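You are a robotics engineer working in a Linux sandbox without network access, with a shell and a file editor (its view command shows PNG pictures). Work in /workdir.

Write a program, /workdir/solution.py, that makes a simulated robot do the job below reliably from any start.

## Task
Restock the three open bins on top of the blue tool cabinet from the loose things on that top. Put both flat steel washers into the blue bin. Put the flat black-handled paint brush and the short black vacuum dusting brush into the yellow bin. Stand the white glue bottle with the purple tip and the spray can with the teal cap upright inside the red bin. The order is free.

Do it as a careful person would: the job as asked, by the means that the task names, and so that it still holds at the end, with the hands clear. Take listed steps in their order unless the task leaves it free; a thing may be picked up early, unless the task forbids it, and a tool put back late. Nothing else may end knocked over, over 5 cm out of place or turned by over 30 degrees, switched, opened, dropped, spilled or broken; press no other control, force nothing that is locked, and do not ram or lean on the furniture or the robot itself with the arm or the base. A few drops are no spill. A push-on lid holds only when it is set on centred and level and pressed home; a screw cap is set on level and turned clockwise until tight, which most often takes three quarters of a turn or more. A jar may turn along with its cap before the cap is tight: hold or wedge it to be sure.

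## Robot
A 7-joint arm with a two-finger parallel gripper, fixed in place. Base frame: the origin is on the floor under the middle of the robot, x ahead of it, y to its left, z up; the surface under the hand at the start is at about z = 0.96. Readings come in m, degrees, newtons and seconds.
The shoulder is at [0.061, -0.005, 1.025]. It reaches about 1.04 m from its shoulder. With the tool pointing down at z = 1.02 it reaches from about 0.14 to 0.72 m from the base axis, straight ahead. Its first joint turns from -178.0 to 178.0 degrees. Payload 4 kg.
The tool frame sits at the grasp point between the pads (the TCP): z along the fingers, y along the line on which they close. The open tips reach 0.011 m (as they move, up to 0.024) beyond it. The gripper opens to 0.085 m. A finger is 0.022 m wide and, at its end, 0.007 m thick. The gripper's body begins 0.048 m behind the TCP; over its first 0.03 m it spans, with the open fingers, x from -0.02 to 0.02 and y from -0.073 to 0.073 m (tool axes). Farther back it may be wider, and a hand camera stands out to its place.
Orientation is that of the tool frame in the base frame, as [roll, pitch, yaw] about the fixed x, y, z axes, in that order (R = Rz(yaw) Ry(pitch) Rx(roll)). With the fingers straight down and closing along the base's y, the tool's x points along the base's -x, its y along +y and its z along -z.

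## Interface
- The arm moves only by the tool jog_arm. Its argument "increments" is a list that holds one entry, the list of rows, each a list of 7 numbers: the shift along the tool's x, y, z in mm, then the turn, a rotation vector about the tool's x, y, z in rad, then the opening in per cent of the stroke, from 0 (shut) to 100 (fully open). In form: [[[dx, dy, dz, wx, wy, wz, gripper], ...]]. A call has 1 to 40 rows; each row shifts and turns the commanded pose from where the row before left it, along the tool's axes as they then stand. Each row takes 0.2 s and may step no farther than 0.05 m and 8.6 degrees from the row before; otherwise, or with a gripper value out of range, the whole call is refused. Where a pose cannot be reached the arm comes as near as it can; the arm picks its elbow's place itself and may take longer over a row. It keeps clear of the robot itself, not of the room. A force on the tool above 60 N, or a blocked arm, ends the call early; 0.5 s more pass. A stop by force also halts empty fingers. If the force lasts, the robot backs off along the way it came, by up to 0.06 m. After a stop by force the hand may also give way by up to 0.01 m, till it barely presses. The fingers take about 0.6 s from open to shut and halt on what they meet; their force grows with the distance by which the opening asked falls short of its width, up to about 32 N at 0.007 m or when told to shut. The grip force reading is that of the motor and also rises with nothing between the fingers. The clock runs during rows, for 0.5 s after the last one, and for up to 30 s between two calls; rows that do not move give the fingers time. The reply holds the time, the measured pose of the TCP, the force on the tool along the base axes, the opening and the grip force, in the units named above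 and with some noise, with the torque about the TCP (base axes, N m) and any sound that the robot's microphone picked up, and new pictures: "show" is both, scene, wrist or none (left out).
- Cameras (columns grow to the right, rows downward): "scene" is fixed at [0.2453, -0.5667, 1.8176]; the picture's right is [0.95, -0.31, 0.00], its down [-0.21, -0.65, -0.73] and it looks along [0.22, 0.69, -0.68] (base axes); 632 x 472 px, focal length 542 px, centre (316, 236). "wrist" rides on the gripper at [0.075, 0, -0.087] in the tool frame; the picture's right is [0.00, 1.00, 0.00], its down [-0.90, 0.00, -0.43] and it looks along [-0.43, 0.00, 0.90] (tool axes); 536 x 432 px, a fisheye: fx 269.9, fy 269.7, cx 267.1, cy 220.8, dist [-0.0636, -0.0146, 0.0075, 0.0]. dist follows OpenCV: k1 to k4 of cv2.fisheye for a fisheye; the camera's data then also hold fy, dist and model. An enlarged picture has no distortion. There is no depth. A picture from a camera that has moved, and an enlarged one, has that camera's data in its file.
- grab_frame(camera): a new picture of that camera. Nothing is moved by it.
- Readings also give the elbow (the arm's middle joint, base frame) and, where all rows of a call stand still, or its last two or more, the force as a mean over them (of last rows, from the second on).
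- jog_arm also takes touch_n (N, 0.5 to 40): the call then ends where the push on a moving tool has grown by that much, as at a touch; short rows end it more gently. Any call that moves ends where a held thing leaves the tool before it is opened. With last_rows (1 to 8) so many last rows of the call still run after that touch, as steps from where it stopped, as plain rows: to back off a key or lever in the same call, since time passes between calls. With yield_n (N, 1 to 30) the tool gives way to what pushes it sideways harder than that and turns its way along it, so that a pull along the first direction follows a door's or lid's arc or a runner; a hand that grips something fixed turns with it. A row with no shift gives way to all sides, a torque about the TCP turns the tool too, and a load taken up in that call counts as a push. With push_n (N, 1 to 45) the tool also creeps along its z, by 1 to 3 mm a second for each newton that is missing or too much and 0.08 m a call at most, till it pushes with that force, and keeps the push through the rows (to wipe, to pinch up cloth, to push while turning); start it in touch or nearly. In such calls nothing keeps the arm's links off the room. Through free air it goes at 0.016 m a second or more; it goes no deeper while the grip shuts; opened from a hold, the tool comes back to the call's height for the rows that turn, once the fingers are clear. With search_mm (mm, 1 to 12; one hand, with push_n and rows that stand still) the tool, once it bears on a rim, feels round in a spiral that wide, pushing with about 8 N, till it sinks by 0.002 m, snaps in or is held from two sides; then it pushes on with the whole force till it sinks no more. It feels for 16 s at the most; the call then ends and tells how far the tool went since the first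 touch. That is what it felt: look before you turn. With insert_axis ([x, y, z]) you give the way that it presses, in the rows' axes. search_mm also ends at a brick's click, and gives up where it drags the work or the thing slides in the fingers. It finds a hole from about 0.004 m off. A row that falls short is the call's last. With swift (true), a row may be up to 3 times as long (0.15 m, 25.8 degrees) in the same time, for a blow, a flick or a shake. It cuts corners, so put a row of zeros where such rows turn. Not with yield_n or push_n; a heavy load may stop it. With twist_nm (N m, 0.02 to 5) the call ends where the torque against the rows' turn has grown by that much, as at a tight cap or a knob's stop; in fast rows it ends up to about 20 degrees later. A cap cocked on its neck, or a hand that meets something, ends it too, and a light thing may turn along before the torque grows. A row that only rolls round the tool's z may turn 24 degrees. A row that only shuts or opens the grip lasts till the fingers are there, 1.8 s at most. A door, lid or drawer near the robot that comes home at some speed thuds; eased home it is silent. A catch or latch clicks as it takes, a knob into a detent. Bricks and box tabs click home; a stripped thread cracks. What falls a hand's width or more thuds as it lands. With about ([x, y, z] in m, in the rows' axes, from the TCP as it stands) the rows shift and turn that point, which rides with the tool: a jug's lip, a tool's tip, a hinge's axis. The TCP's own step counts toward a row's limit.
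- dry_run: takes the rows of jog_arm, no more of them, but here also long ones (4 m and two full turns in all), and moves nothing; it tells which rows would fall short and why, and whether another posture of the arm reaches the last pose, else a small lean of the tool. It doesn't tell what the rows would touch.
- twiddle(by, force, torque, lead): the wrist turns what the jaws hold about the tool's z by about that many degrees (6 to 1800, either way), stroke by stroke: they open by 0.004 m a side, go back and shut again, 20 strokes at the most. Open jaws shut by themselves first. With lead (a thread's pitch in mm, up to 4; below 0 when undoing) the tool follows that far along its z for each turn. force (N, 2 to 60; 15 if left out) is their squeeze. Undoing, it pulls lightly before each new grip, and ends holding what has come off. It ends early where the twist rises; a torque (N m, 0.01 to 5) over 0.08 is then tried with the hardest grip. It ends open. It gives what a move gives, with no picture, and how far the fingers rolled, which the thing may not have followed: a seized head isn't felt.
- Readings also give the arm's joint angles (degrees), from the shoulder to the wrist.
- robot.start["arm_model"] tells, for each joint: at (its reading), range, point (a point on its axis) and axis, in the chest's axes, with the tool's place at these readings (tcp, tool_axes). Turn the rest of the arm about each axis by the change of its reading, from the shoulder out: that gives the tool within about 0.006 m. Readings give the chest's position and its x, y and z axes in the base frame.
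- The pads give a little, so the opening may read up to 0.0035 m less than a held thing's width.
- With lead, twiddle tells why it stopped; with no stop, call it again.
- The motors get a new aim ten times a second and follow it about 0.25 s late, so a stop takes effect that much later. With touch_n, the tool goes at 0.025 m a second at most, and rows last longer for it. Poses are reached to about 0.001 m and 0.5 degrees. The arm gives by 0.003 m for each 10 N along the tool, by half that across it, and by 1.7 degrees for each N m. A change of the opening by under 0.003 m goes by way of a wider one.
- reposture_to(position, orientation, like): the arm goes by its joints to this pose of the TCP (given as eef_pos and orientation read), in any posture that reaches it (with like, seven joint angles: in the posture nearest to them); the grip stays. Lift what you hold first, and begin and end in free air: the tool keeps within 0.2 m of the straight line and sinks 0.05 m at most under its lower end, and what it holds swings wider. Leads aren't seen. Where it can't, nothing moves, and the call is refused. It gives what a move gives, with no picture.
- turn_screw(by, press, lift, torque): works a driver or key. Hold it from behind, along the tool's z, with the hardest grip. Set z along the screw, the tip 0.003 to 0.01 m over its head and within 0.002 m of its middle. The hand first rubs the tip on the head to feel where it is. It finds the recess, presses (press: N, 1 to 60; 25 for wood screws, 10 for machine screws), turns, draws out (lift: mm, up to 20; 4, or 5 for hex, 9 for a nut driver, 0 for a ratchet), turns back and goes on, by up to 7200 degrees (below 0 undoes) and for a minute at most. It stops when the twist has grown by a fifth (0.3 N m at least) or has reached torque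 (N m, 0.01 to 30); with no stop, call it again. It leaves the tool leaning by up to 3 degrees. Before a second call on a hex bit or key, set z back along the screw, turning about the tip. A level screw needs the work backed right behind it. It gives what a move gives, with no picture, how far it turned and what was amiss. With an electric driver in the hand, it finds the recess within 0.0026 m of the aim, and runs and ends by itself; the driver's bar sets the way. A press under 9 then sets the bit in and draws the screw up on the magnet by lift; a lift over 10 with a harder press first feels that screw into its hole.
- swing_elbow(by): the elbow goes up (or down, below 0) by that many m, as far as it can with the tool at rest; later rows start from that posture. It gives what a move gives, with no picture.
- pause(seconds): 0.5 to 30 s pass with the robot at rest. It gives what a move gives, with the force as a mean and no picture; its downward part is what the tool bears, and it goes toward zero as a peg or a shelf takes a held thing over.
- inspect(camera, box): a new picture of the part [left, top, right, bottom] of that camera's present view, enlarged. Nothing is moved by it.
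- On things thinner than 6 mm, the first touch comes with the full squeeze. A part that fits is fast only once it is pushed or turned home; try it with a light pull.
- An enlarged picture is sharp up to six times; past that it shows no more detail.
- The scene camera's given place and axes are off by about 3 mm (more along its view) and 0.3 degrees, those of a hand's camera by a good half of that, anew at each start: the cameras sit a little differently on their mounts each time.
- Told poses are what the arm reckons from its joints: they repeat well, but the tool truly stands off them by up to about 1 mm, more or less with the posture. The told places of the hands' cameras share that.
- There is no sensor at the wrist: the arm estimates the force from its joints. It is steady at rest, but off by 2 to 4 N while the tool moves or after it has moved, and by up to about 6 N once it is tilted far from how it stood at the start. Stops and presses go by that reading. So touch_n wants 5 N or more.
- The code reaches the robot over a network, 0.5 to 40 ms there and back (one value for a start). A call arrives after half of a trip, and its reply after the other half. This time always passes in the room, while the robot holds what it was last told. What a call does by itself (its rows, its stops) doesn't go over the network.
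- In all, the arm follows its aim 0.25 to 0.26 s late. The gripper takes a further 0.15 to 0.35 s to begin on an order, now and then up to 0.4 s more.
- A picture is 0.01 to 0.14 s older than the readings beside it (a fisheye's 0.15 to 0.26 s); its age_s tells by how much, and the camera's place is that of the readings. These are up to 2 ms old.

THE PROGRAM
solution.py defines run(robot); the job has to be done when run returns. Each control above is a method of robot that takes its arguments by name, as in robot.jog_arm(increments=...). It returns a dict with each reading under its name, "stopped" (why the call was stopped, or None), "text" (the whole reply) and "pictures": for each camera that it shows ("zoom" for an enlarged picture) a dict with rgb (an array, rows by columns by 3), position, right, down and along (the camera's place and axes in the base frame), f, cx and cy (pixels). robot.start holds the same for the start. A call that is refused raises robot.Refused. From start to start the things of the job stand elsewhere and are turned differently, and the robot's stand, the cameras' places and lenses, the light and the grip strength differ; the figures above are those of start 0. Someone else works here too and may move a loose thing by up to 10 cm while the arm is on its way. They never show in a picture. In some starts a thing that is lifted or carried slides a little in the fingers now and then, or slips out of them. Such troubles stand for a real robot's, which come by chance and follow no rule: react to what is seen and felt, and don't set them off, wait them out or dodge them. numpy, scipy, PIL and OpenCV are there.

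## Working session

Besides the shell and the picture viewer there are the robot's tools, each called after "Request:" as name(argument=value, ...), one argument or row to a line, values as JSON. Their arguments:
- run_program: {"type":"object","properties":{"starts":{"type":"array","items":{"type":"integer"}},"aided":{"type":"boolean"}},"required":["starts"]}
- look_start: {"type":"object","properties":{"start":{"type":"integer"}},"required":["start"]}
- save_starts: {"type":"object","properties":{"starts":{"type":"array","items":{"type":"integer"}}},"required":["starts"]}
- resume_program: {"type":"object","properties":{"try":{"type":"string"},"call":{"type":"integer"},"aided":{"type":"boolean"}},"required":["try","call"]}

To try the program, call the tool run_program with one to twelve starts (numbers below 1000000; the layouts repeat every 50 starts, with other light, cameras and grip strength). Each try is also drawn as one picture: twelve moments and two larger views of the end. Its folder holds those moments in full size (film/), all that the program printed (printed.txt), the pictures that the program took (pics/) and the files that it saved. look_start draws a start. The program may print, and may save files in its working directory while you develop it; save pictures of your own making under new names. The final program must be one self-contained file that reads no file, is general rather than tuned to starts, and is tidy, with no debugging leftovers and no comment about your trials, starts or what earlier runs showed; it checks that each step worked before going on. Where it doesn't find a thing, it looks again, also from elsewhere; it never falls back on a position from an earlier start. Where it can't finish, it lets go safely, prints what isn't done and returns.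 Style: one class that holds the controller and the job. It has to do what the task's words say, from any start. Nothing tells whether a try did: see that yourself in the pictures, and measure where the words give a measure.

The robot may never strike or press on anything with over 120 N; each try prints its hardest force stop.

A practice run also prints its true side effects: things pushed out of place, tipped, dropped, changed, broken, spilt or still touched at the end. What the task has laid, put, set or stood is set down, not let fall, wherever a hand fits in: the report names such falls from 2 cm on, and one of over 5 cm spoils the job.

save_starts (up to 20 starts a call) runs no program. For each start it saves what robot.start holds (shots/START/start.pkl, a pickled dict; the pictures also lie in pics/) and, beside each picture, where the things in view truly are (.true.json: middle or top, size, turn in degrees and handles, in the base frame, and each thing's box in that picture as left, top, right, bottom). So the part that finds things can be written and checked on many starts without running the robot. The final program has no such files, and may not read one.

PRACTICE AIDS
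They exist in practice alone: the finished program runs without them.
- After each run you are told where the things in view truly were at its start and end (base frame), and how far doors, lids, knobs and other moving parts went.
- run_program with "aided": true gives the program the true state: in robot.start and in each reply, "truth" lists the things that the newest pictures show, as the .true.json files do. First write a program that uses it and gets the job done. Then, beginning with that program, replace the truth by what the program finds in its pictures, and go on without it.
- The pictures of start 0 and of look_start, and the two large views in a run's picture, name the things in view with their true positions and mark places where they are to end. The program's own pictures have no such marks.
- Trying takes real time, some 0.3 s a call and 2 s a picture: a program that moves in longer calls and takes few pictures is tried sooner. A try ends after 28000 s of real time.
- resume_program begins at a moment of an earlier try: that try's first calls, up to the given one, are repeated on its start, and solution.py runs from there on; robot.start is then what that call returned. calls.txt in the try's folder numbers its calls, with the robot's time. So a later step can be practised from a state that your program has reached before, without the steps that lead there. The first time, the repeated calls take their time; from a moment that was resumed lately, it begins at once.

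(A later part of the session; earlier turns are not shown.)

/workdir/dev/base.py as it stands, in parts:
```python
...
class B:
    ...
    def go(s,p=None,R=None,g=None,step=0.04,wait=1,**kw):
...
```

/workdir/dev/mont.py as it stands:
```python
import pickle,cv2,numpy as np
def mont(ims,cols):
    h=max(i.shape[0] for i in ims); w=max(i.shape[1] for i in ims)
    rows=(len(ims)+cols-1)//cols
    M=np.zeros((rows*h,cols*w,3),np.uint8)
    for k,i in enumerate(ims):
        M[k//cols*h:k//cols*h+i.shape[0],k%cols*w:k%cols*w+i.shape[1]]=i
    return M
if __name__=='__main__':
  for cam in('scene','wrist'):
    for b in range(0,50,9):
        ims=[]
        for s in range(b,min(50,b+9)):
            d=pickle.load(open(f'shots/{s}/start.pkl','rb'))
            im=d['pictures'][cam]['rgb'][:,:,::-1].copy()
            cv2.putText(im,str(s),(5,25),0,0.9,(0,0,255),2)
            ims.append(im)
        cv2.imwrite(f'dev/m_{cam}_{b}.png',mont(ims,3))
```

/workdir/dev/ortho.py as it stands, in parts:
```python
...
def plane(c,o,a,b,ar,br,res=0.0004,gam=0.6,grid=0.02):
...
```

Request:
run_program(
  starts=[19,21,41],
  aided=true,
)

```text
start 19: the program ran to its end; ended at 14 s after 15 calls; force stops 0; side effects: none; picture: runs/007_start19/film.png
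truly, at the start (base frame, m): washer middle [0.562, -0.036, 0.961], turned -125.0 degrees; parts bin middle [0.657, 0.08, 1.022], turned -90.0 degrees; washer middle [0.452, 0.148, 0.961], turned -131.0 degrees; black-handled paint brush middle [0.531, 0.2, 0.966], turned -90.0 degrees; parts bin middle [0.657, 0.3, 1.022], turned -90.0 degrees; black dusting brush attachment middle [0.458, 0.302, 0.979], turned -87.0 degrees; glue bottle middle [0.459, -0.053, 1.047], turned -125.0 degrees; parts bin top [0.657, -0.14, 0.964], turned -90.0 degrees; contact cleaner can middle [0.481, -0.164, 1.041], turned -153.0 degrees; lid middle [0.481, -0.164, 1.113], turned -153.0 degrees; top tool cabinet drawer middle [0.458, 0.08, 0.841], slid to 0.0 (shut 0.0, open 0.375)
truly, at the end (base frame, m): washer middle [0.562, -0.036, 0.961], turned -125.0 degrees; parts bin middle [0.657, 0.08, 1.022], turned -90.0 degrees; washer middle [0.452, 0.148, 0.961], turned -131.0 degrees; black-handled paint brush middle [0.531, 0.2, 0.966], turned -90.0 degrees; parts bin middle [0.657, 0.3, 1.022], turned -90.0 degrees; black dusting brush attachment middle [0.458, 0.302, 0.979], turned -87.0 degrees; glue bottle middle [0.459, -0.053, 1.047], turned -125.0 degrees; parts bin top [0.657, -0.14, 0.964], turned -90.0 degrees; contact cleaner can middle [0.481, -0.164, 1.041], turned -153.0 degrees; toothbrush middle [0.655, 0.258, 0.972], turned 0.0 degrees; torch middle [0.63, 0.615, 1.053], turned -5.0 degrees
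truly, parts that move: top tool cabinet drawer slides from 0 (shut) to 375 (open) mm: 0 at the start, 0 to 0 on the way, 0 at the end
go [0.4222 0.046  1.2879] -> [0.4225, 0.0466, 1.2881] [165.2, -0.1, 90.0] F [2.6, -1.6, -0.4] w 0.0853 0.1 q [-14.6, 1.7, -24.7, 61.7, 3.2, 102.1, 81.1] t 2.9 None
go [0.48 0.   1.3 ] -> [0.4802, -0.0006, 1.3] [-180.0, -24.8, 0.0] F [1.1, 0.7, 1.4] w 0.0853 0.1 q [-17.2, 1.5, -17.6, 63.1, 0.5, 90.7, -0.1] t 6.0 None
go [ 0.428 -0.13   1.24 ] -> [0.428, -0.13, 1.2398] [-179.9, -24.9, 0.1] F [0.7, -0.8, 0.9] w 0.0853 0.1 q [-30.1, -4.5, -0.9, 80.5, -12.2, 82.2, 28.7] t 7.4 None
go [0.428 0.08  1.24 ] -> [0.4284, 0.0803, 1.2408] [179.9, -24.8, 0.0] F [0.1, 0.1, 2.0] w 0.0853 0.0 q [-20.6, -7.7, -31.0, 81.7, 0.8, 80.6, -11.0] t 9.2 None
go [0.428 0.29  1.24 ] -> [0.4291, 0.2898, 1.2415] [-180.0, -24.9, 0.1] F [0.7, 0.5, 0.2] w 0.0853 0.1 q [13.4, 16.0, -55.1, 63.5, 35.8, 94.6, -59.1] t 11.7 None
go [0.628 0.29  1.2  ] -> [0.6278, 0.2892, 1.2009] [179.8, -41.8, 15.3] F [-0.1, 0.2, 0.7] w 0.0853 0.1 q [0.3, 24.6, -53.4, 70.8, 45.6, 60.1, -40.8] t 13.6 None

start 21: the program ran to its end; ended at 13 s after 15 calls; force stops 0; side effects: none; picture: runs/007_start21/film.png
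truly, at the start (base frame, m): washer middle [0.491, 0.168, 0.961], turned 51.0 degrees; parts bin middle [0.644, 0.007, 1.022], turned -95.0 degrees; washer middle [0.548, -0.165, 0.961], turned 53.0 degrees; black-handled paint brush middle [0.685, 0.129, 0.966], turned -89.0 degrees; parts bin middle [0.707, 0.25, 1.022], turned -90.0 degrees; black dusting brush attachment middle [0.508, 0.252, 0.979], turned -87.0 degrees; glue bottle middle [0.438, 0.052, 1.047], turned 83.0 degrees; parts bin top [0.707, -0.19, 0.964], turned -90.0 degrees; contact cleaner can middle [0.488, -0.239, 1.041], turned -179.0 degrees
truly, at the end (base frame, m): washer middle [0.491, 0.168, 0.961], turned 51.0 degrees; parts bin middle [0.644, 0.007, 1.022], turned -95.0 degrees; washer middle [0.548, -0.165, 0.961], turned 53.0 degrees; black-handled paint brush middle [0.685, 0.129, 0.966], turned -89.0 degrees; parts bin middle [0.707, 0.25, 1.022], turned -90.0 degrees; black dusting brush attachment middle [0.508, 0.252, 0.979], turned -87.0 degrees; glue bottle middle [0.438, 0.052, 1.047], turned 83.0 degrees; parts bin top [0.707, -0.19, 0.964], turned -90.0 degrees; contact cleaner can middle [0.488, -0.239, 1.041], turned -179.0 degrees; toothbrush middle [0.705, 0.208, 0.972], turned 0.0 degrees; torch middle [0.68, 0.564, 1.053], turned -5.0 degrees; top tool cabinet drawer middle [0.508, 0.03, 0.841], slid to 0.0 (shut 0.0, open 0.375)
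truly, parts that move: top tool cabinet drawer slides from 0 (shut) to 375 (open) mm: 0 at the start, 0 to 0 on the way, 0 at the end
go [0.381  0.1244 1.2881] -> [0.3811, 0.1239, 1.2885] [165.2, 0.1, 90.1] F [-2.4, -0.8, 0.9] w 0.0853 0.0 q [36.4, -1.4, 9.1, 64.4, 7.1, 103.6, 65.4] t 2.9 None
go [0.48 0.   1.3 ] -> [0.4808, -0.0, 1.2998] [179.8, -25.1, 0.0] F [-1.6, -0.5, 0.6] w 0.0853 0.2 q [20.6, 0.2, 20.9, 64.5, 0.0, 90.2, 0.2] t 6.0 None
go [ 0.478 -0.18   1.24 ] -> [0.4778, -0.1807, 1.2404] [179.9, -25.0, 0.2] F [-1.5, -0.2, 1.0] w 0.0853 0.1 q [0.7, 4.5, 37.5, 72.3, -17.3, 83.7, 35.2] t 7.6 None
go [0.478 0.03  1.24 ] -> [0.4778, 0.0303, 1.2397] [179.6, -25.0, 0.2] F [-0.8, 0.8, -0.8] w 0.0853 0.0 q [20.6, -2.7, 13.5, 78.8, 3.9, 79.0, -6.7] t 9.3 None
go [0.478 0.24  1.24 ] -> [0.4777, 0.2401, 1.2401] [179.6, -25.0, 0.2] F [0.3, -1.6, 0.2] w 0.0853 0.1 q [42.8, 9.7, 3.8, 65.3, 15.1, 85.6, -37.6] t 11.1 None
go [0.678 0.24  1.2  ] -> [0.6783, 0.2397, 1.199] [179.8, -41.8, 15.3] F [-1.1, 0.0, 0.1] w 0.0853 0.1 q [25.7, 20.0, 3.0, 68.2, 5.8, 50.6, -10.1] t 13.0 None

start 41: the program ran to its end; ended at 16 s after 15 calls; force stops 0; side effects: none; picture: runs/007_start41/film.png
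truly, at the start (base frame, m): washer middle [0.637, -0.126, 0.961], turned -97.0 degrees; parts bin middle [0.757, -0.02, 1.022], turned -90.0 degrees; washer middle [0.597, -0.253, 0.961], turned 159.0 degrees; black-handled paint brush middle [0.535, 0.125, 0.966], turned -73.0 degrees; parts bin middle [0.742, 0.191, 1.022], turned 178.0 degrees; black dusting brush attachment middle [0.558, 0.202, 0.979], turned -87.0 degrees; glue bottle middle [0.527, -0.211, 1.047], turned 178.0 degrees; contact cleaner can middle [0.516, -0.131, 1.041], turned 112.0 degrees; lid middle [0.516, -0.131, 1.113], turned 112.0 degrees
truly, at the end (base frame, m): washer middle [0.637, -0.126, 0.961], turned -97.0 degrees; parts bin middle [0.757, -0.02, 1.022], turned -90.0 degrees; washer middle [0.597, -0.253, 0.961], turned 159.0 degrees; black-handled paint brush middle [0.535, 0.125, 0.966], turned -73.0 degrees; parts bin middle [0.742, 0.191, 1.022], turned 178.0 degrees; black dusting brush attachment middle [0.558, 0.202, 0.979], turned -87.0 degrees; glue bottle middle [0.527, -0.211, 1.047], turned 178.0 degrees; contact cleaner can middle [0.516, -0.131, 1.041], turned 112.0 degrees; toothbrush middle [0.7, 0.194, 0.972], turned -92.0 degrees; torch middle [0.73, 0.514, 1.053], turned -5.0 degrees; lid middle [0.516, -0.131, 1.113], turned 112.0 degrees; top tool cabinet drawer middle [0.558, -0.02, 0.841], slid to 0.0 (shut 0.0, open 0.375)
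truly, parts that move: top tool cabinet drawer slides from 0 (shut) to 375 (open) mm: 0 at the start, 0 to 0 on the way, 0 at the end
go [0.4087 0.0831 1.2881] -> [0.4087, 0.0832, 1.289] [165.0, -0.2, 90.0] F [0.4, 1.3, -1.4] w 0.0853 0.0 q [16.5, 0.1, -0.2, 63.0, 4.2, 102.4, 74.6] t 2.9 None
go [0.48 0.   1.3 ] -> [0.4805, -0.0004, 1.2992] [-180.0, -24.8, 0.2] F [-1.7, 0.0, 1.0] w 0.0853 0.0 q [7.3, 0.6, 7.9, 64.0, -0.4, 90.5, 0.8] t 6.0 None
go [ 0.528 -0.23   1.24 ] -> [0.5292, -0.2298, 1.2399] [179.9, -24.8, 0.0] F [-2.5, -0.8, -0.2] w 0.0853 0.0 q [-19.2, 15.0, 22.8, 59.3, -21.5, 87.2, 37.7] t 8.7 None
go [ 0.528 -0.02   1.24 ] -> [0.5284, -0.0209, 1.2397] [179.9, -24.8, 0.0] F [-2.1, -1.3, 0.9] w 0.0853 0.2 q [6.1, 4.4, 11.0, 71.6, -2.7, 79.4, 4.6] t 11.3 None
go [0.528 0.19  1.24 ] -> [0.5282, 0.1901, 1.2392] [179.8, -24.8, 0.0] F [-0.7, -1.7, 0.9] w 0.0853 0.1 q [28.3, 11.8, -1.4, 62.8, 12.5, 83.7, -28.7] t 13.0 None
go [0.728 0.19  1.2  ] -> [0.7276, 0.1899, 1.1995] [179.7, -41.8, 15.1] F [-1.0, -0.2, 0.1] w 0.0853 0.0 q [16.0, 24.5, -0.5, 61.5, 1.8, 52.2, -1.9] t 15.6 None
```

```bash
cd /workdir/dev; cat > o3.py <<'E'
from ortho import *
ims=[]
ex,ey,ez=np.eye(3)
L=pickle.load(open('/workdir/runs/007_start21/log.pkl','rb'))
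a=plane(L[0]['pic'],[0.508,0.03,0.972],ey,ex,(0.55,-0.45),(0.42,-0.2),res=0.001,grid=0.05,gam=0.8)
b=mont([cv2.resize(L[i]['pic']['rgb'][:,:,::-1],None,fx=.58,fy=.58,interpolation=cv2.INTER_AREA) for i in (2,4,6,7)],2)
M=np.zeros((max(a.shape[0],b.shape[0]),a.shape[1]+b.shape[1],3),np.uint8); M[:a.shape[0],:a.shape[1]]=a; M[:b.shape[0],a.shape[1]:]=b
cv2.imwrite('v.png',M)
print({k:v for k,v in L[2]['pic'].items() if k!='rgb'})
E
python3 o3.py
```

```text
{'position': array([ 0.5092, -0.1805,  1.3516]), 'right': array([ 0.0017, -1.    ,  0.0016]), 'down': array([-1.    , -0.0017,  0.0079]), 'along': array([-0.0079, -0.0016, -1.    ]), 'f': 394.1, 'cx': 268.0, 'cy': 315.1, 'age_s': 0.206}
```

View /workdir/dev/v.png

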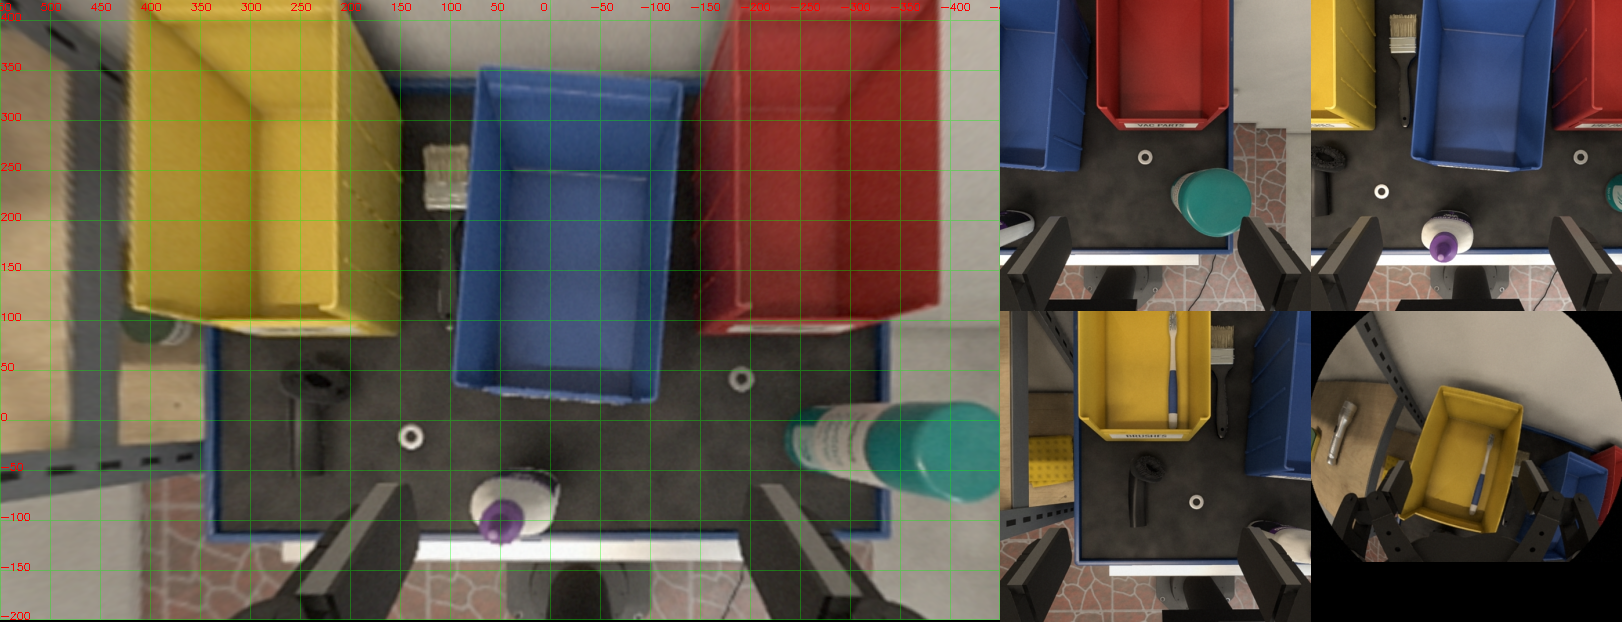

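```bash
mkdir -p /workdir/src; cd /workdir/src; cat > a_head.py <<'E'
"""Restock the three bins on the tool cabinet from the loose things on its top.

Lengths are in metres, angles in radians, and poses are 4 x 4 matrices in the base frame.
Most helpers work on whole batches of poses, so that plans and fits can be found by sampling.
"""
from types import SimpleNamespace

import cv2
import numpy as np
from scipy.ndimage import map_coordinates
from scipy.spatial.transform import Rotation

TOP = 0.96                    # height of the mat on the cabinet
BIN_FLOOR = 0.004             # heights above the mat
BIN_HEIGHT = 0.125
BIN_ROOM = (0.110, 0.068)     # half length and half width of a bin's floor
MAT = (0.223, 0.334)          # half depth and half width of the mat
STROKE = 0.085
FAR = 0.09                    # nothing farther off than this matters for clearance
DOWN = np.diag([1.0, -1.0, -1.0, 1.0])

# A shape is a list of solids: middle x, y, z, half sizes x, y, z, and a radius added in x and y.
# A bin's x runs from its low front to its back. The cabinet has its rim, the wall and the shelf.
SHAPES = {
    "cabinet": [(-0.227, 0, 0, 0.004, 0.342, 0.012, 0), (0.227, 0, 0, 0.004, 0.342, 0.012, 0),
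                (0, -0.338, 0, 0.231, 0.004, 0.012, 0), (0, 0.338, 0, 0.231, 0.004, 0.012, 0),
                (0.44, 0, 0.5, 0.2, 1.0, 0.6, 0), (0, 0.565, 0.5, 0.3, 0.2, 0.6, 0)],
    "bin": [(0, -0.073, 0.0625, 0.1175, 0.002, 0.0625, 0),
            (0, 0.073, 0.0625, 0.1175, 0.002, 0.0625, 0),
            (0.112, 0, 0.0625, 0.006, 0.075, 0.0625, 0),
            (-0.114, 0, 0.035, 0.0035, 0.075, 0.035, 0),
            (-0.114, -0.069, 0.0625, 0.0035, 0.006, 0.0625, 0),
            (-0.114, 0.069, 0.0625, 0.0035, 0.006, 0.0625, 0)],
    "spray can": [(0, 0, 0.088, 0, 0, 0.088, 0.033)],
    "glue bottle": [(0, 0, 0.054, 0, 0, 0.054, 0.033), (0, 0, 0.115, 0, 0, 0.007, 0.024),
                    (0, 0, 0.136, 0, 0, 0.014, 0.0145), (0, 0, 0.162, 0, 0, 0.013, 0.006)],
    "paint brush": [(-0.035, 0, 0.006, 0.045, 0, 0.006, 0.0095),
                    (0.058, 0, 0.006, 0.038, 0.021, 0.006, 0)],
    "dusting brush": [(0, 0, -0.015, 0, 0, 0.041, 0.0145), (0.0155, 0, 0.039, 0, 0, 0.019, 0.023)],
    "washer": [(0, 0, 0.0013, 0, 0, 0.0013, 0.012)],
}

# For each kind of thing, in the order of work: its bin, how many there are, its width where it
# is gripped, and the openings with which the fingers come down round it and let it go.
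JOB = {
    "spray can": SimpleNamespace(bin="red", count=1, width=0.066, come=0.085, go=0.082),
    "glue bottle": SimpleNamespace(bin="red", count=1, width=0.0285, come=0.060, go=0.052),
    "paint brush": SimpleNamespace(bin="yellow", count=1, width=0.016, come=0.040, go=0.025),
    "dusting brush": SimpleNamespace(bin="yellow", count=1, width=0.029, come=0.052, go=0.038),
    "washer": SimpleNamespace(bin="blue", count=2, width=0.024, come=0.038, go=0.030),
}
BINS = ("red", "blue", "yellow")
TALL = {"spray can": 0.033, "glue bottle": 0.021}     # height of the axis when it lies

# Colours as ranges of OpenCV's hue, saturation and value.
COLOURS = {
    "red": [((0, 115, 40), (9, 255, 255)), ((170, 115, 40), (180, 255, 255))],
    "yellow": [((17, 115, 70), (34, 255, 255))],
    "blue": [((101, 80, 35), (122, 255, 255))],
    "teal": [((76, 80, 45), (98, 255, 255))],
    "purple": [((125, 65, 55), (152, 255, 255))],
    "white": [((0, 0, 105), (180, 70, 255))],
    "label": [((0, 0, 85), (180, 80, 255)), ((76, 60, 45), (98, 255, 255))],
}


def shift(x=0.0, y=0.0, z=0.0):
    step = np.stack(np.broadcast_arrays(x, y, z), -1)
    pose = np.tile(np.eye(4), step.shape[:-1] + (1, 1))
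    pose[..., :3, 3] = step
    return pose


def turn(x=0.0, y=0.0, z=0.0):
    vector = np.stack(np.broadcast_arrays(x, y, z), -1)
    pose = np.tile(np.eye(4), vector.shape[:-1] + (1, 1))
    matrix = Rotation.from_rotvec(vector.reshape(-1, 3)).as_matrix()
    pose[..., :3, :3] = matrix.reshape(vector.shape[:-1] + (3, 3))
    return pose


def lean(x, y):
    """The turn that swings what points down toward the level direction (x, y), by its length."""
    return turn(y, -x)


def ground(x, y, heading, height=0.0):
    return shift(x, y, TOP + height) @ turn(z=heading)


def heading_of(pose):
    return np.arctan2(pose[..., 1, 0], pose[..., 0, 0])


def wrap(angle):
    return (angle + np.pi) % (2 * np.pi) - np.pi


def apply(pose, points):
    return points @ np.swapaxes(pose[..., :3, :3], -1, -2) + pose[..., None, :3, 3]


def over(value, limit, scale):
    """A penalty that is nil up to the limit and one at a scale beyond it."""
    return (np.maximum(value - limit, 0) / scale) ** 2


def ring(radius, z, count=16):
    angle = np.arange(count) * 2 * np.pi / count
    return np.column_stack([radius * np.cos(angle), radius * np.sin(angle), np.full(count, z)])


def along(corners, step):
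    """Evenly spaced points on a line through the corners."""
    corners = np.array(corners, float)
    way = np.r_[0, np.cumsum(np.linalg.norm(np.diff(corners, axis=0), axis=1))]
    at = np.linspace(0, way[-1], max(2, round(way[-1] / step) + 1))
    return np.column_stack([np.interp(at, way, column) for column in corners.T])


def skin(solids):
    """Points spread over the sides of a shape."""
    points = []
    for x, y, z, half_x, half_y, half_z, radius in solids:
        circle = apply(turn(z=np.pi / 16), ring(1, 0))
        edge = np.sign(circle) * (half_x, half_y, 0) + radius * circle
        edge = along([*edge, edge[0]], 0.016)[:-1]
        for level in np.linspace(-half_z, half_z, 2 + int(half_z / 0.02)):
            points.append(edge + (x, y, z + level))
    return np.vstack(points)


def body(kind, base, rest=np.eye(4), solids=None):
    """A thing: its level frame on what it rests on, and how its shape lies in that frame."""
    return SimpleNamespace(kind=kind, base=base, rest=rest, solids=solids or SHAPES[kind])


def distance(points, bodies):
    """Signed distance from each point to the nearest of the bodies, up to FAR."""
    flat = np.ascontiguousarray(points.reshape(-1, 3).T, np.float32)
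    nearest = np.full(flat.shape[1], FAR, np.float32)
    for thing in bodies:
        solids = np.array(thing.solids, np.float32)
        inverse = np.linalg.inv(thing.base @ thing.rest).astype(np.float32)
        local = inverse[:3, :3] @ flat + inverse[:3, 3:]
        extent = solids[:, 3:6] + solids[:, 6:] + 0.07
        low, high = (solids[:, :3] - extent).min(0), (solids[:, :3] + extent).max(0)
        near = np.flatnonzero(((local > low[:, None]) & (local < high[:, None])).all(0))
        local, best = local[:, near], nearest[near]
        for solid in solids:
            x, y, z = np.abs(local - solid[:3, None]) - solid[3:6, None]
            best = np.minimum(best, corner_distance(corner_distance(x, y) - solid[6], z))
        nearest[near] = best
    return nearest.reshape(points.shape[:-1])


def corner_distance(a, b):
    return np.sqrt(np.maximum(a, 0) ** 2 + np.maximum(b, 0) ** 2) + np.minimum(np.maximum(a, b), 0)


def tip_reach(width):
    """How far the fingertips stand beyond the TCP: they swing on links as they open."""
    return np.sqrt(0.0572 ** 2 - (width / 2 - 0.0059) ** 2) - 0.033


def tip_corners(width):
    return np.array([(x, side * (width / 2 + y), tip_reach(width))
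                     for x in (-0.011, 0.011) for y in (0, 0.007) for side in (-1, 1)])


def hand_balls(width):
    """The fingers, the gripper, its cameras and the wrist as balls (x, y, z, radius), tool frame."""
    inner, tip = 500 * width, 1000 * tip_reach(width)
    knuckle = (np.interp(width, (0, 0.03, 0.06, STROKE), (56, 60.5, 62.5, 62)), -63 - 295 * width)
    side = [(x, inner + 3.5, tip - 4, 4.5) for x in (-7, 0, 7)]
    side += [(x, inner + 6.5, tip - z, 7) for x in (-4, 4) for z in (12, 23, 34)]
    side += [(x, y, z, 7) for x in (-7.5, 7.5) for y, z in along([(inner + 24, tip - 50), knuckle], 12)]
    side += [(x, y, z, 7) for x in (-13, 13) for y, z in along([(inner + 7, tip - 45), (13, -78)], 19)]
    side += [(0, 12, -63, 16), (0, 27, -83, 17), (-47, 10, -91, 9), (-47, 10, -112, 10),
             (-39, 10, -91, 9), (84, 7, -90, 8), (91, 7, -103, 8), (71, 7, -96, 8), (78, 7, -109, 8),
             (64, 34, -152, 14), (64, 12, -152, 14), (44, 34, -152, 14)]
    middle = [(*point, 8) for point in ring(30, -110, 14)]
    middle += [(58, 0, -112, 7), (45, 0, -118, 7), (0, 0, -310, 50)]
    middle += [(0, 0, z, 39) for z in (-138, -160, -190, -220, -250, -280)]
    side = np.array(side)
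    return np.vstack([side, side * (1, -1, 1, 1), middle]) / 1000


def project(view, points):
    """Columns and rows of points in a view's picture."""
    ray = points - view["position"]
    x, y, z = ray @ view["right"], ray @ view["down"], ray @ view["along"]
    if view.get("model") == "fisheye":
        radius = np.hypot(x, y) + 1e-9
        angle = np.minimum(np.arctan2(radius, z), 1.5)
        scale = angle * np.polyval([*view["dist"][::-1], 1], angle ** 2) / radius
    else:
        scale = 1 / np.maximum(z, 0.01)
    return (view["cx"] - 0.5 + view["f"] * scale * x,
            view["cy"] - 0.5 + view.get("fy", view["f"]) * scale * y)


def sample(view, image, points, outside=0.0):
    column, row = project(view, points)
    return map_coordinates(image, [row, column], order=1, cval=outside, output=np.float32)


def colour_mask(view, colour):
    return np.any([cv2.inRange(view["hsv"], low, high) for low, high in COLOURS[colour]], axis=0)


def grow(mask, pixels):
    kernel = cv2.getStructuringElement(cv2.MORPH_ELLIPSE, (2 * pixels + 1,) * 2)
    return cv2.dilate(mask.astype(np.uint8), kernel) > 0


def silhouette(view, bodies):
    """The pixels of a view that the hulls of these bodies cover."""
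    mask = np.zeros(view["rgb"].shape[:2], np.uint8)
    for thing in bodies:
        pixels = np.column_stack(project(view, apply(thing.base @ thing.rest, skin(thing.solids))))
        cv2.fillConvexPoly(mask, cv2.convexHull(pixels.round().astype(np.int32)), 1)
    return mask > 0


def coloured_points(kind):
    """Points on a bin (named by its colour) or on a tall thing, by the colour that they show."""
    if kind == "spray can":
        return {"teal": np.vstack([ring(0.033, 0.132), ring(0.033, 0.15), ring(0.0325, 0.17),
                                   ring(0.02, 0.176, 8)]),
                "label": np.vstack([ring(0.031, z, 8) for z in (0.008, 0.05, 0.09)])}
    if kind == "glue bottle":
        return {"purple": np.vstack([ring(0.0143, 0.135), ring(0.0143, 0.148),
                                     ring(0.005, 0.163, 6), ring(0.003, 0.174, 6)]),
                "white": np.vstack([ring(0.017, 0.092, 8), ring(0.014, 0.108, 8)])}
    half = np.vstack([
        along([(0.1175, 0, 0.125), (0.116, 0.075, 0.125), (-0.115, 0.075, 0.125),
               (-0.1175, 0.064, 0.125), (-0.116, 0.064, 0.069), (-0.116, 0, 0.069)], 0.016),
        along([(-0.114, 0, 0.003), (-0.113, 0.07, 0.003), (0.113, 0.07, 0.003),
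               (0.116, 0.074, 0.12)], 0.025),
        along([(-0.113, 0.07, 0.003), (-0.116, 0.074, 0.12)], 0.025),
        along([(0.116, 0.01, 0.056), (0.116, 0.048, 0.056), (0.116, 0.048, 0.04),
               (0.116, 0.01, 0.04)], 0.016)])
    return {kind: np.vstack([half, half * (1, -1, 1)])}


def lying(height, roll=0.0):
    """The rest of a shape whose z runs along the ground frame's x at this height."""
    return shift(z=height) @ turn(x=roll) @ turn(y=np.pi / 2)


def outlines(kind):
    """For each way that a flat thing can lie: its rest, and its outline as seen from above.

    An outline is a list of (line, shade). The thing is on the left of each line, and the shade
    tells whether it is brighter or darker than the mat there, and how much that line counts.
    """
    circle = ring(1, 0, 24)[[*range(24), 0], :2]
    if kind == "washer":
        return [(np.eye(4), [(0.012 * circle, 1), (0.0065 * circle[::-1], 1.5)])]
    if kind == "paint brush":
        side = np.array([(0.03, 0.02), (0.021, 0.011), (0.008, 0.0065), (-0.01, 0.0065),
                         (-0.06, 0.0095), (-0.083, 0.007), (-0.089, 0.001)])
        head = np.array([(0.033, 0.021), (0.033, -0.021), (0.093, -0.021), (0.093, 0.021)])
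        return [(np.eye(4), [([*side, *side[::-1] * (1, -1)], -0.7), ([*head, head[0]], 1)])]
    tube = [(0.016, 0.015), (-0.056, 0.015), (-0.056, -0.015), (0.016, -0.015)]
    arc = circle[[*range(16, 24), *range(9)]] * (0.021, 0.027)
    return [(lying(0.018, roll), [(tube, -1), (arc + (0.039, 0.0155 * np.sin(roll)), -0.6)])
            for roll in (-1.9, 1.9, np.pi)]


def outline_points(outline, on_mat):
    """Points along an outline, and the weighted direction in which the picture rises there."""
    points, normals = [], []
    for line, shade in outline:
        line = along(line, 0.002)
        step = np.diff(line, axis=0)
        points.append(line[:-1] + step / 2)
        normals.append(step[:, ::-1] * (-1, 1) * (shade if on_mat else abs(shade)))
    normals = np.vstack(normals)
    return np.vstack(points), normals / np.linalg.norm(normals, axis=1).sum()


E
cat > b_see.py <<'E'
class Restocker:
    """Finds the things, plans grips and ways that keep clear, and does and checks the job."""

    def __init__(self, robot):
        self.robot = robot
        self.reading = robot.start
        self.opening = STROKE
        self.random = np.random.default_rng(0)
        model = robot.start["arm_model"]
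        joints = np.array(model["point"])
        self.shoulder = robot.start["chest position"] + np.r_[joints[0, :2], joints[1, 2]]
        self.links = np.linalg.norm(np.diff([*joints[[1, 3, 5]], model["tcp"]], axis=0), axis=1)
        self.cabinet = None
        self.bins = {}
        self.contents = {colour: [] for colour in BINS}     # what lay in the bins beforehand
        self.loose = []
        self.stowed = []
        self.held = None

    def minimise(self, cost, low, high, first=600, rounds=10, batch=150, seeds=()):
        """Search a box of parameters for the least cost, in ever finer steps round the best."""
        low, high = np.array(low, float), np.array(high, float)
        share = self.random.beta(1.5, 1.5, (first, len(low)))
        tried = np.vstack([*seeds, low + share * (high - low)])
        costs = cost(tried)
        for spread, keep in zip(np.geomspace(0.12, 0.003, rounds), np.geomspace(20, 3, rounds)):
            best = np.argsort(costs)[:round(keep)]
            steps = self.random.normal(0, spread, (batch, len(low))) * (high - low)
            steps *= self.random.random(steps.shape) < max(0.35, 2.5 / len(low))
            fresh = np.clip(tried[self.random.choice(best, batch)] + steps, low, high)
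            tried, costs = np.vstack([tried[best], fresh]), np.r_[costs[best], cost(fresh)]
        return tried[costs.argmin()], costs.min()

    # ---------------------------------------------------------------- seeing

    def view(self, picture, on_hand):
        """A picture with its colours and the pixels that the hand or the lens's rim hides."""
        view = dict(picture, on_hand=on_hand)
        view["hsv"] = cv2.cvtColor(cv2.GaussianBlur(view["rgb"], (0, 0), 0.7), cv2.COLOR_RGB2HSV)
        hidden = np.zeros(view["rgb"].shape[:2], np.uint8)
        if view.get("model") == "fisheye":
            hidden[:] = 1
            cv2.circle(hidden, (round(view["cx"]), round(view["cy"])), round(0.97 * view["f"]), 0, -1)
        balls = hand_balls(self.reading["gripper_width"])
        for middle, radius in zip(apply(self.pose, balls[:, :3]), balls[:, 3] + 0.003):
            ray = middle - view["position"]
            if ray @ view["along"] > 0.03:
                across = np.linalg.svd(ray[None])[2][1:]
                edge = np.column_stack(project(view, middle + ring(radius, 0)[:, :2] @ across))
                cv2.fillConvexPoly(hidden, cv2.convexHull(edge.round().astype(np.int32)), 1)
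        view["hidden"] = hidden > 0
        if self.held:
            view["hidden"] |= silhouette(view, [body(self.held.kind, self.pose @ self.held.base,
                                                     self.held.rest)])
        return view

    def misfit(self, views, kind, poses, blur):
        """How far, from 0 to 1, a thing at each pose would stick out of its colours in the views."""
        total, weight = 0, 0
        for colour, points in coloured_points(kind).items():
            points = apply(poses, points)
            for view in views:
                if (colour, blur) not in view:
                    mask = colour_mask(view, colour).astype(np.uint8)
                    outside = (cv2.distanceTransform(1 - mask, cv2.DIST_L2, 3) + mask
                               - cv2.distanceTransform(mask, cv2.DIST_L2, 3))
                    cost = np.clip((outside + 1) / (blur + 1), 0, 1)
                    view[colour, blur] = np.where(view["hidden"], np.float32(np.nan), cost)
                cost = sample(view, view[colour, blur], points, np.nan)
                trust = 1.0 if view["on_hand"] or blur > 3 else 0.2
                unseen = np.isnan(cost)
                total += trust * np.where(unseen, 0.05, cost).sum(-1)
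                weight += trust * np.where(unseen, 0.1, 1).sum(-1)
        return total / weight

    def fit(self, views, kind, middle, span, rest=np.eye(4), first=600):
        """The ground frame, within a span of (x, y, heading), that suits a thing's colours best."""
        def cost(blur):
            return lambda tries: self.misfit(views, kind, ground(*tries.T) @ rest, blur)

        middle, fine = np.array(middle), np.minimum(span, (0.012, 0.012, 0.1))
        if span[0] > fine[0]:
            middle, _ = self.minimise(cost(12), middle - span, middle + span, first, 8, 100)
        middle, misfit = self.minimise(cost(2), middle - fine, middle + fine, 60, 7, 40, [middle])
        return ground(*middle), misfit

    def find_cabinet(self, views):
        """Fit the blue rim with the dark mat inside it."""
        corners = np.array([(1, 1), (-1, 1), (-1, -1), (1, -1), (1, 1)])
        rim, inside = (along(np.column_stack([corners * np.add(MAT, by), np.full(5, z)]), 0.03)
                       for by, z in ((0.004, 0.012), (-0.02, 0)))
        maps = []
        for view in views:
            off = cv2.distanceTransform(np.uint8(~colour_mask(view, "blue")), cv2.DIST_L2, 3)
            on_top = (view["hsv"][..., 2] < 90) & (view["hsv"][..., 1] < 80)
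            on_top |= colour_mask(view, "red") | colour_mask(view, "yellow")
            maps += [(view, np.sqrt(np.minimum(off / 20, 1)), rim),
                     (view, cv2.GaussianBlur(np.float32(~on_top), (0, 0), 3), inside)]

        def cost(tries):
            poses = ground(*tries.T)
            return np.mean([sample(view, image, apply(poses, points), 0.7).mean(-1)
                            for view, image, points in maps], axis=0)

        best, misfit = self.minimise(cost, (0.4, -0.25, -0.2), (0.85, 0.25, 0.2), 3000, 12, 200)
        return body("cabinet", ground(*best)) if misfit < 0.6 else None

    def find_bin(self, views, colour):
        rough, _ = self.fit(views, colour, (*self.cabinet.base[:2, 3], 0), (0.18, 0.29, np.pi),
                            first=2500)
        fits = [self.fit(views, colour, (*rough[:2, 3], heading_of(rough) + quarter * np.pi / 2),
                         (0.05, 0.05, 0.4), first=100) for quarter in range(4)]
        base, misfit = min(fits, key=lambda fit: fit[1])
        self.note("bin", colour, [round(float(f[1]), 3) for f in fits])
        return body("bin", base) if misfit < 0.5 else None

    def find_tall(self, views, kind):
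        """A tall thing anywhere on the cabinet, standing or fallen over."""
        middle = (*self.cabinet.base[:2, 3], 0)
        stands, misfit = self.fit(views, kind, middle, (*MAT, 0), first=2500)
        self.note("tall", kind, misfit)
        if misfit > 0.3:
            rest = lying(TALL[kind])
            lies, other = self.fit(views, kind, middle, (*MAT, np.pi), rest, first=8000)
            self.note("lying", kind, other)
            if other < min(misfit, 0.5):
                return body(kind, lies, rest)
        return body(kind, stands) if misfit < 0.5 else None

    def surface(self, view, colour, height, window=None):
        """A view redrawn from above, 1 mm to the pixel, on the mat or on a bin's floor.

        Gives the frame of the drawing, the points that its pixels show, and which are in sight.
        """
        owner, half = (self.bins[colour], BIN_ROOM) if colour else (self.cabinet, MAT)
        frame = owner.base @ shift(z=BIN_FLOOR if colour else 0)
        low, high = -np.array(half), np.array(half)
        if window:
            middle = (np.linalg.inv(frame) @ window[0])[:2, 3].clip(low, high)
            low, high = np.maximum(low, middle - window[1]), np.minimum(high, middle + window[1])
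        frame = frame @ shift(*low)
        x, y = np.mgrid[0:high[0] - low[0]:0.001, 0:high[1] - low[1]:0.001]
        points = apply(frame, np.stack([x, y, np.full_like(x, height)], -1))
        tall = [thing for thing in self.loose + self.stowed if thing.kind in TALL]
        hidden = sample(view, np.float32(view["hidden"]), points, 1) > 0
        eye = apply(np.linalg.inv(frame), view["position"][None])[0]
        shadow = np.zeros(x.shape, np.uint8)
        for thing in [*self.bins.values(), *tall]:
            for solids in [[solid] for solid in thing.solids] if thing is owner else [thing.solids]:
                ray = apply(np.linalg.inv(frame) @ thing.base @ thing.rest, skin(solids)) - eye
                cast = eye + ray * ((height - eye[2]) / np.minimum(ray[:, 2:], -0.005))
                cv2.fillConvexPoly(shadow, cv2.convexHull(np.int32(1000 * cast[:, 1::-1])), 1)
        return frame, points, ~grow(hidden | (shadow > 0), 4)

    def find_flat(self, view, kind, colour=None, window=None):
        """The best matches of a flat thing's outline in a view, each with its score."""
        height = {"washer": 0.002, "paint brush": 0.008, "dusting brush": 0.018}[kind]
        frame, points, seen = self.surface(view, colour, height, window)
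        if seen.sum() < 500:
            return []
        rgb = view["rgb"].astype(np.float32)
        pixel = view["f"] * 0.001 / np.linalg.norm(points[seen].mean(0) - view["position"])
        rgb = cv2.GaussianBlur(rgb, (0, 0), max(0.5, 0.5 * pixel))
        shade = -np.log(np.ptp(rgb, axis=2) + 40) if colour else np.log(rgb.mean(2) + 10)
        slope = np.array(np.gradient(cv2.GaussianBlur(sample(view, shade, points), (0, 0), 0.8)))
        faint = 0.02 if kind == "dusting brush" and not colour else 0.035
        slope *= seen / np.sqrt((slope ** 2).sum(0) + faint ** 2)
        found = []
        for rest, outline in outlines(kind):
            edge, normals = outline_points(outline, not colour)
            for place in self.likely_places(slope, edge, normals, kind == "washer"):
                span = (0.004, 0.004, 0 if kind == "washer" else 0.08)
                place, cost = self.minimise(
                    lambda tries: -self.outline_score(slope, edge, normals, tries),
                    place - span, place + span, 80, 6, 40, [place])
                thing = body(kind, frame @ shift(*place[:2]) @ turn(z=place[2]), rest)
                thing.score = -cost
                found.append(thing)
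        return self.distinct(found)

    @staticmethod
    def likely_places(slope, edge, normals, is_round):
        """The few places (x, y, heading) where an outline suits a field of slopes best."""
        field = (slope[0] + 1j * slope[1])[:slope.shape[1] // 2 * 2, :slope.shape[2] // 2 * 2]
        field = field.reshape(len(field) // 2, 2, -1, 2).mean((1, 3))
        size = [cv2.getOptimalDFTSize(side + 52) for side in field.shape]
        spectrum = np.fft.fft2(field, size)
        headings = np.arange(1 if is_round else 90) * 2 * np.pi / 90
        scores = []
        for spin in np.exp(1j * headings):
            cells, stamp = edge @ (1, 1j) * spin / 0.002, np.zeros(size, np.complex64)
            np.add.at(stamp, (np.int32(cells.real.round()), np.int32(cells.imag.round())),
                      normals @ (1, 1j) * spin)
            score = np.fft.ifft2(spectrum * np.fft.fft2(stamp).conj()).real
            scores.append(score[:field.shape[0], :field.shape[1]])
        best, which = np.max(scores, axis=0), np.argmax(scores, axis=0)
        places = []
        for _ in range(3 if is_round else 2):
            i, j = np.unravel_index(best.argmax(), best.shape)
            places.append(np.array([0.002 * i + 0.0005, 0.002 * j + 0.0005, headings[which[i, j]]]))
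            best[max(i - 8, 0):i + 9, max(j - 8, 0):j + 9] = -1
        return places

    @staticmethod
    def outline_score(slope, edge, normals, places):
        spin = np.exp(1j * places[:, 2:])
        cells = 1000 * (edge @ (1, 1j) * spin + (places[:, :2] @ (1, 1j))[:, None])
        x, y = (map_coordinates(part, [cells.real, cells.imag], order=1) for part in slope)
        normals = normals @ (1, 1j) * spin
        return (x * normals.real + y * normals.imag).sum(-1)

    @staticmethod
    def distinct(matches):
        """The matches from best to worst, without those that repeat a better one."""
        kept = []
        for match in sorted(matches, key=lambda thing: -thing.score):
            if all(np.linalg.norm(match.base[:2, 3] - other.base[:2, 3]) > 0.018 for other in kept):
                kept.append(match)
        return kept

    def note(self, *words):
        pass

    @property
    def pose(self):
        pose = shift(*self.reading["eef_pos"])
        pose[:3, :3] = Rotation.from_euler("xyz", self.reading["orientation"], True).as_matrix()
        return pose

E
cat > ../dev/lib.py <<'E'
import sys,glob,json,pickle,time,types,numpy as np,cv2
src=''.join(open(f).read() for f in sorted(glob.glob('/workdir/src/[a-y]_*.py')))
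open('/workdir/dev/core.py','w').write(src)
sys.path.insert(0,'/workdir/dev')
from core import *
NAMES={'black dusting brush attachment':'dusting brush','black-handled paint brush':'paint brush','contact cleaner can':'spray can','glue bottle':'glue bottle','parts bin':'bin','washer':'washer'}
def truth_bodies(things):
    out=[]
    for t in things:
        k=NAMES.get(t['name'])
        if not k: continue
        c=t.get('centre',t.get('top')); yaw=np.radians(t['yaw'])
        if k=='dusting brush': b=body(k,ground(c[0],c[1],yaw+np.radians(87))@shift(0,0.0145),lying(0.018,-1.9))
        else: b=body(k,ground(c[0],c[1],yaw+np.pi/2))
        if not any(o.kind==k and np.linalg.norm(o.base[:2,3]-b.base[:2,3])<0.005 for o in out): out.append(b)
    return out
def start(s):
    d=pickle.load(open(f'/workdir/shots/{s}/start.pkl','rb'))
    T=sum((json.load(open(f'/workdir/shots/{s}/pics/000_{c}.true.json'))['things'] for c in('scene','wrist')),[])
    return d,truth_bodies(T)
def err(b,T):
    if b is None: return 'NONE'
    c=[t for t in T if t.kind==b.kind]
    if not c: return '?'
    t=min(c,key=lambda t:np.linalg.norm(t.base[:2,3]-b.base[:2,3])); d=1000*(b.base[:2,3]-t.base[:2,3])
    return f"({d[0]:.0f},{d[1]:.0f}"+(f",{np.degrees(wrap(heading_of(b.base)-heading_of(t.base))):.0f}" if b.kind in('bin','paint brush','dusting brush') else '')+')'
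E
cd ../dev; cat > t1.py <<'E'
from lib import *
for s in (19,21,41):
    d,T=start(s); R=Restocker(types.SimpleNamespace(start=d)); R.note=print
    V=[R.view(d['pictures']['scene'],False),R.view(d['pictures']['wrist'],True)]
    L=pickle.load(open(f'/workdir/runs/007_start{s}/log.pkl','rb')); W={}
    for e in L:
        R.reading=dict(eef_pos=e['pos'],orientation=e['ori'],gripper_width=e['w']); W.setdefault(e['tag'],[]).append(R.view(e['pic'],e['cam']=='wrist'))
    t=time.time(); R.cabinet=R.find_cabinet(V+W['first']); D=[t for t in T if t.kind=='dusting brush'][0]
    print(s,'cab',R.cabinet.base[:2,3]-D.base[:2,3]-(0.111,-0.2365),heading_of(R.cabinet.base),time.time()-t)
    vs=W['fish']+W['scene']+W['yellow']
    for c in BINS: R.bins[c]=R.find_bin(vs,c); print(c,err(R.bins[c],T),time.time()-t)
    for k in TALL: b=R.find_tall(vs,k); R.loose.append(b); print(k,err(b,T),time.time()-t)
    for k in ('washer','paint brush','dusting brush'):
        for v in W['zoom']+W['fish']:
            print(k,[f'{b.score:.2f}'+err(b,T) for b in R.find_flat(v,k)][:3],round(time.time()-t,1))
E
python3 t1.py
```

```text
19 cab [ 2.58530838e-03 -1.78969929e-05] 0.0021156010122935216 0.3593881130218506
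bin red [0.215, 0.343, 0.238, 0.313]
red (7,-10,180) 0.8976762294769287
bin blue [0.251, 0.427, 0.293, 0.451]
blue (10,10,180) 1.4246010780334473
bin yellow [0.215, 0.341, 0.186, 0.308]
yellow (5,6,-179) 2.0417089462280273
tall spray can 0.2824790958059327
spray can (-0,-5) 2.2705140113830566
tall glue bottle 0.37454589689620815
lying glue bottle 0.31536921956180747
glue bottle (-117,-104) 2.929292917251587
washer ['0.98(-3,-5)', '0.43(21,-15)', '0.33(-102,-35)'] 3.0
washer ['0.99(-1,-2)', '0.99(-3,1)', '0.48(20,17)'] 3.1
washer ['0.99(-0,-0)', '0.38(39,165)', '0.36(141,38)'] 3.2
washer ['0.95(-1,-7)', '0.94(-4,-3)', '0.48(2,53)'] 3.3
washer ['0.98(-1,-2)', '0.94(-2,1)', '0.42(22,17)'] 3.4
washer ['0.97(0,0)', '0.44(19,160)', '0.43(-99,1)'] 3.6
paint brush ['0.41(107,-218,-170)', '0.33(-59,-196,-117)'] 4.4
paint brush ['0.42(-6,-6,3)', '0.39(-8,-253,-164)'] 5.0
paint brush ['0.42(124,-8,175)', '0.35(-1,7,-7)'] 5.4
paint brush ['0.38(217,-206,0)', '0.37(-40,78,-96)'] 5.9
paint brush ['0.43(-6,-254,-165)', '0.37(-7,-294,164)'] 6.3
paint brush ['0.42(126,-9,175)', '0.39(1,8,-7)'] 6.8
dusting brush ['0.58(161,-335,-179)', '0.57(202,-334,-180)', '0.51(245,-332,4)'] 8.0
dusting brush ['0.88(-0,-16,1)', '0.66(-42,-16,178)'] 9.3
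dusting brush ['0.86(1,-6,-2)', '0.65(-29,-4,-178)', '0.60(48,-113,3)'] 10.9
dusting brush ['0.80(1,-30,-4)', '0.67(256,-332,-179)', '0.64(50,-36,-72)'] 12.4
dusting brush ['0.85(2,-18,-0)', '0.62(-41,-17,179)', '0.56(166,-360,3)'] 13.5
dusting brush ['0.71(3,-17,-3)', '0.55(-42,-494,-81)', '0.51(-52,-547,-9)'] 14.6
21 cab [-0.00152342 -0.00040181] -0.0033851776939747 0.22098207473754883
bin red [0.226, 0.414, 0.224, 0.427]
red (10,1,-179) 0.7435977458953857
bin blue [0.172, 0.377, 0.175, 0.407]
blue (5,2,-179) 1.2940196990966797
bin yellow [0.156, 0.328, 0.15, 0.302]
yellow (8,2,180) 1.720238447189331
tall spray can 0.21804826060358315
spray can (-3,-7) 1.8893659114837646
tall glue bottle 0.30462640116596573
lying glue bottle 0.46802220110437365
glue bottle (0,2) 2.3586578369140625
washer ['0.99(1,1)', '0.30(93,75)'] 2.4
washer ['0.99(-0,6)', '0.99(1,-0)', '0.40(287,-43)'] 2.5
washer ['0.99(-0,1)', '0.44(52,100)', '0.36(30,113)'] 2.6
washer ['0.98(2,1)', '0.96(-1,7)', '0.47(43,98)'] 2.7
washer ['0.99(-0,5)', '0.97(1,-0)', '0.49(286,-44)'] 2.8
washer ['0.99(1,2)', '0.41(32,97)', '0.37(289,-50)'] 2.9
paint brush ['0.27(-156,-365,104)', '0.24(-133,-334,-74)'] 3.4
paint brush ['0.51(5,1,2)', '0.47(131,5,179)'] 3.8
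paint brush ['0.42(5,4,-2)', '0.35(-193,126,177)'] 4.4
paint brush ['0.36(-195,136,-1)', '0.31(-192,112,72)'] 5.1
paint brush ['0.52(4,2,1)', '0.46(130,6,-180)'] 5.5
paint brush ['0.42(7,9,-8)', '0.39(44,-23,172)'] 5.9
dusting brush ['0.52(78,-552,-3)', '0.51(-99,-397,-92)'] 7.0
dusting brush ['0.86(1,-5,2)', '0.69(-39,-5,177)'] 8.4
dusting brush ['0.78(1,1,2)', '0.67(-37,1,179)'] 9.7
dusting brush ['0.78(-1,-10,-5)', '0.63(47,-8,-83)'] 10.8
dusting brush ['0.88(1,-6,0)', '0.66(-39,-8,-178)'] 11.9
dusting brush ['0.68(6,-12,-3)', '0.60(32,-555,-176)', '0.59(73,-553,0)'] 13.5
41 cab [ 0.00010269 -0.00081381] -0.005503662160164327 0.3165872097015381
bin red [0.233, 0.366, 0.236, 0.315]
red (10,-227,177) 0.9810078144073486
bin blue [0.218, 0.438, 0.253, 0.43]
blue (6,2,-178) 1.5720491409301758
bin yellow [0.268, 0.397, 0.335, 0.378]
yellow (-3,0,-2) 2.1919705867767334
tall spray can 0.2107880856205091
spray can (-3,0) 2.4795398712158203
tall glue bottle 0.42592100113157244
lying glue bottle 0.3979591231227192
glue bottle (-90,-151) 3.020559549331665
washer ['0.99(-1,-1)', '0.99(-1,0)', '0.44(-108,61)'] 3.1
washer ['0.99(-1,-1)', '0.99(-1,-1)', '0.42(-19,268)'] 3.2
washer ['0.39(-177,221)', '0.38(-45,341)', '0.34(-68,353)'] 3.3
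washer ['0.98(-1,0)', '0.97(-1,0)', '0.47(-108,61)'] 3.4
washer ['0.98(-1,-1)', '0.97(-1,-1)', '0.45(-18,267)'] 3.5
washer ['0.94(0,1)', '0.93(0,2)', '0.44(-18,267)'] 3.7
paint brush ['0.32(5,-335,164)', '0.31(100,-310,71)'] 4.2
paint brush ['0.61(1,-4,3)', '0.51(120,36,179)'] 4.8
paint brush ['0.76(-0,-4,2)', '0.50(120,34,178)'] 5.2
paint brush ['0.63(2,-6,7)', '0.49(120,37,178)'] 5.6
paint brush ['0.61(-0,-2,1)', '0.51(120,36,179)'] 6.0
paint brush ['0.62(1,-1,3)', '0.52(120,40,179)'] 6.4
dusting brush ['0.57(-98,-419,-91)', '0.56(-97,-382,92)'] 7.5
dusting brush ['0.88(0,-12,1)', '0.69(-41,-11,177)'] 8.4
dusting brush ['0.77(1,-3,-3)', '0.64(-39,-3,-179)'] 9.5
dusting brush ['0.78(0,-18,0)', '0.66(49,-24,-77)'] 10.7
dusting brush ['0.84(0,-14,-0)', '0.65(-41,-13,180)', '0.62(30,-556,179)'] 11.8
dusting brush ['0.63(2,-12,-4)', '0.54(55,-550,-3)'] 13.2
```

```bash
cd /workdir/dev; cat > t2.py <<'E'
from lib import *
from mont import mont
ims=[]
for s in (19,21):
    d,T=start(s); R=Restocker(types.SimpleNamespace(start=d))
    L=pickle.load(open(f'/workdir/runs/007_start{s}/log.pkl','rb'))
    for e in [L[1],L[3],L[4]]:
        R.reading=dict(eef_pos=e['pos'],orientation=e['ori'],gripper_width=e['w']); v=R.view(e['pic'],True)
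        im=v['rgb'][:,:,::-1].copy()
        for c,col in dict(red=(0,0,255),yellow=(0,255,255),blue=(255,0,0),teal=(255,255,0),purple=(255,0,255)).items(): m=colour_mask(v,c); im[m]=im[m]*0.5+np.array(col)*0.5
        im[v['hidden']]=im[v['hidden']]*0.7+np.array((0,60,0))
        for t in T:
            if t.kind in('bin','spray can','glue bottle'):
                for P in coloured_points('red' if t.kind=='bin' else t.kind).values():
                    for u,w in zip(*project(v,apply(t.base,P))):
                        if 0<u<534 and 0<w<im.shape[0]-1: im[round(w),round(u)]=(0,255,0)
        ims.append(im)
cv2.imwrite('v.png',mont(ims,3))
E
python3 t2.py
```

```text
(no output)
```

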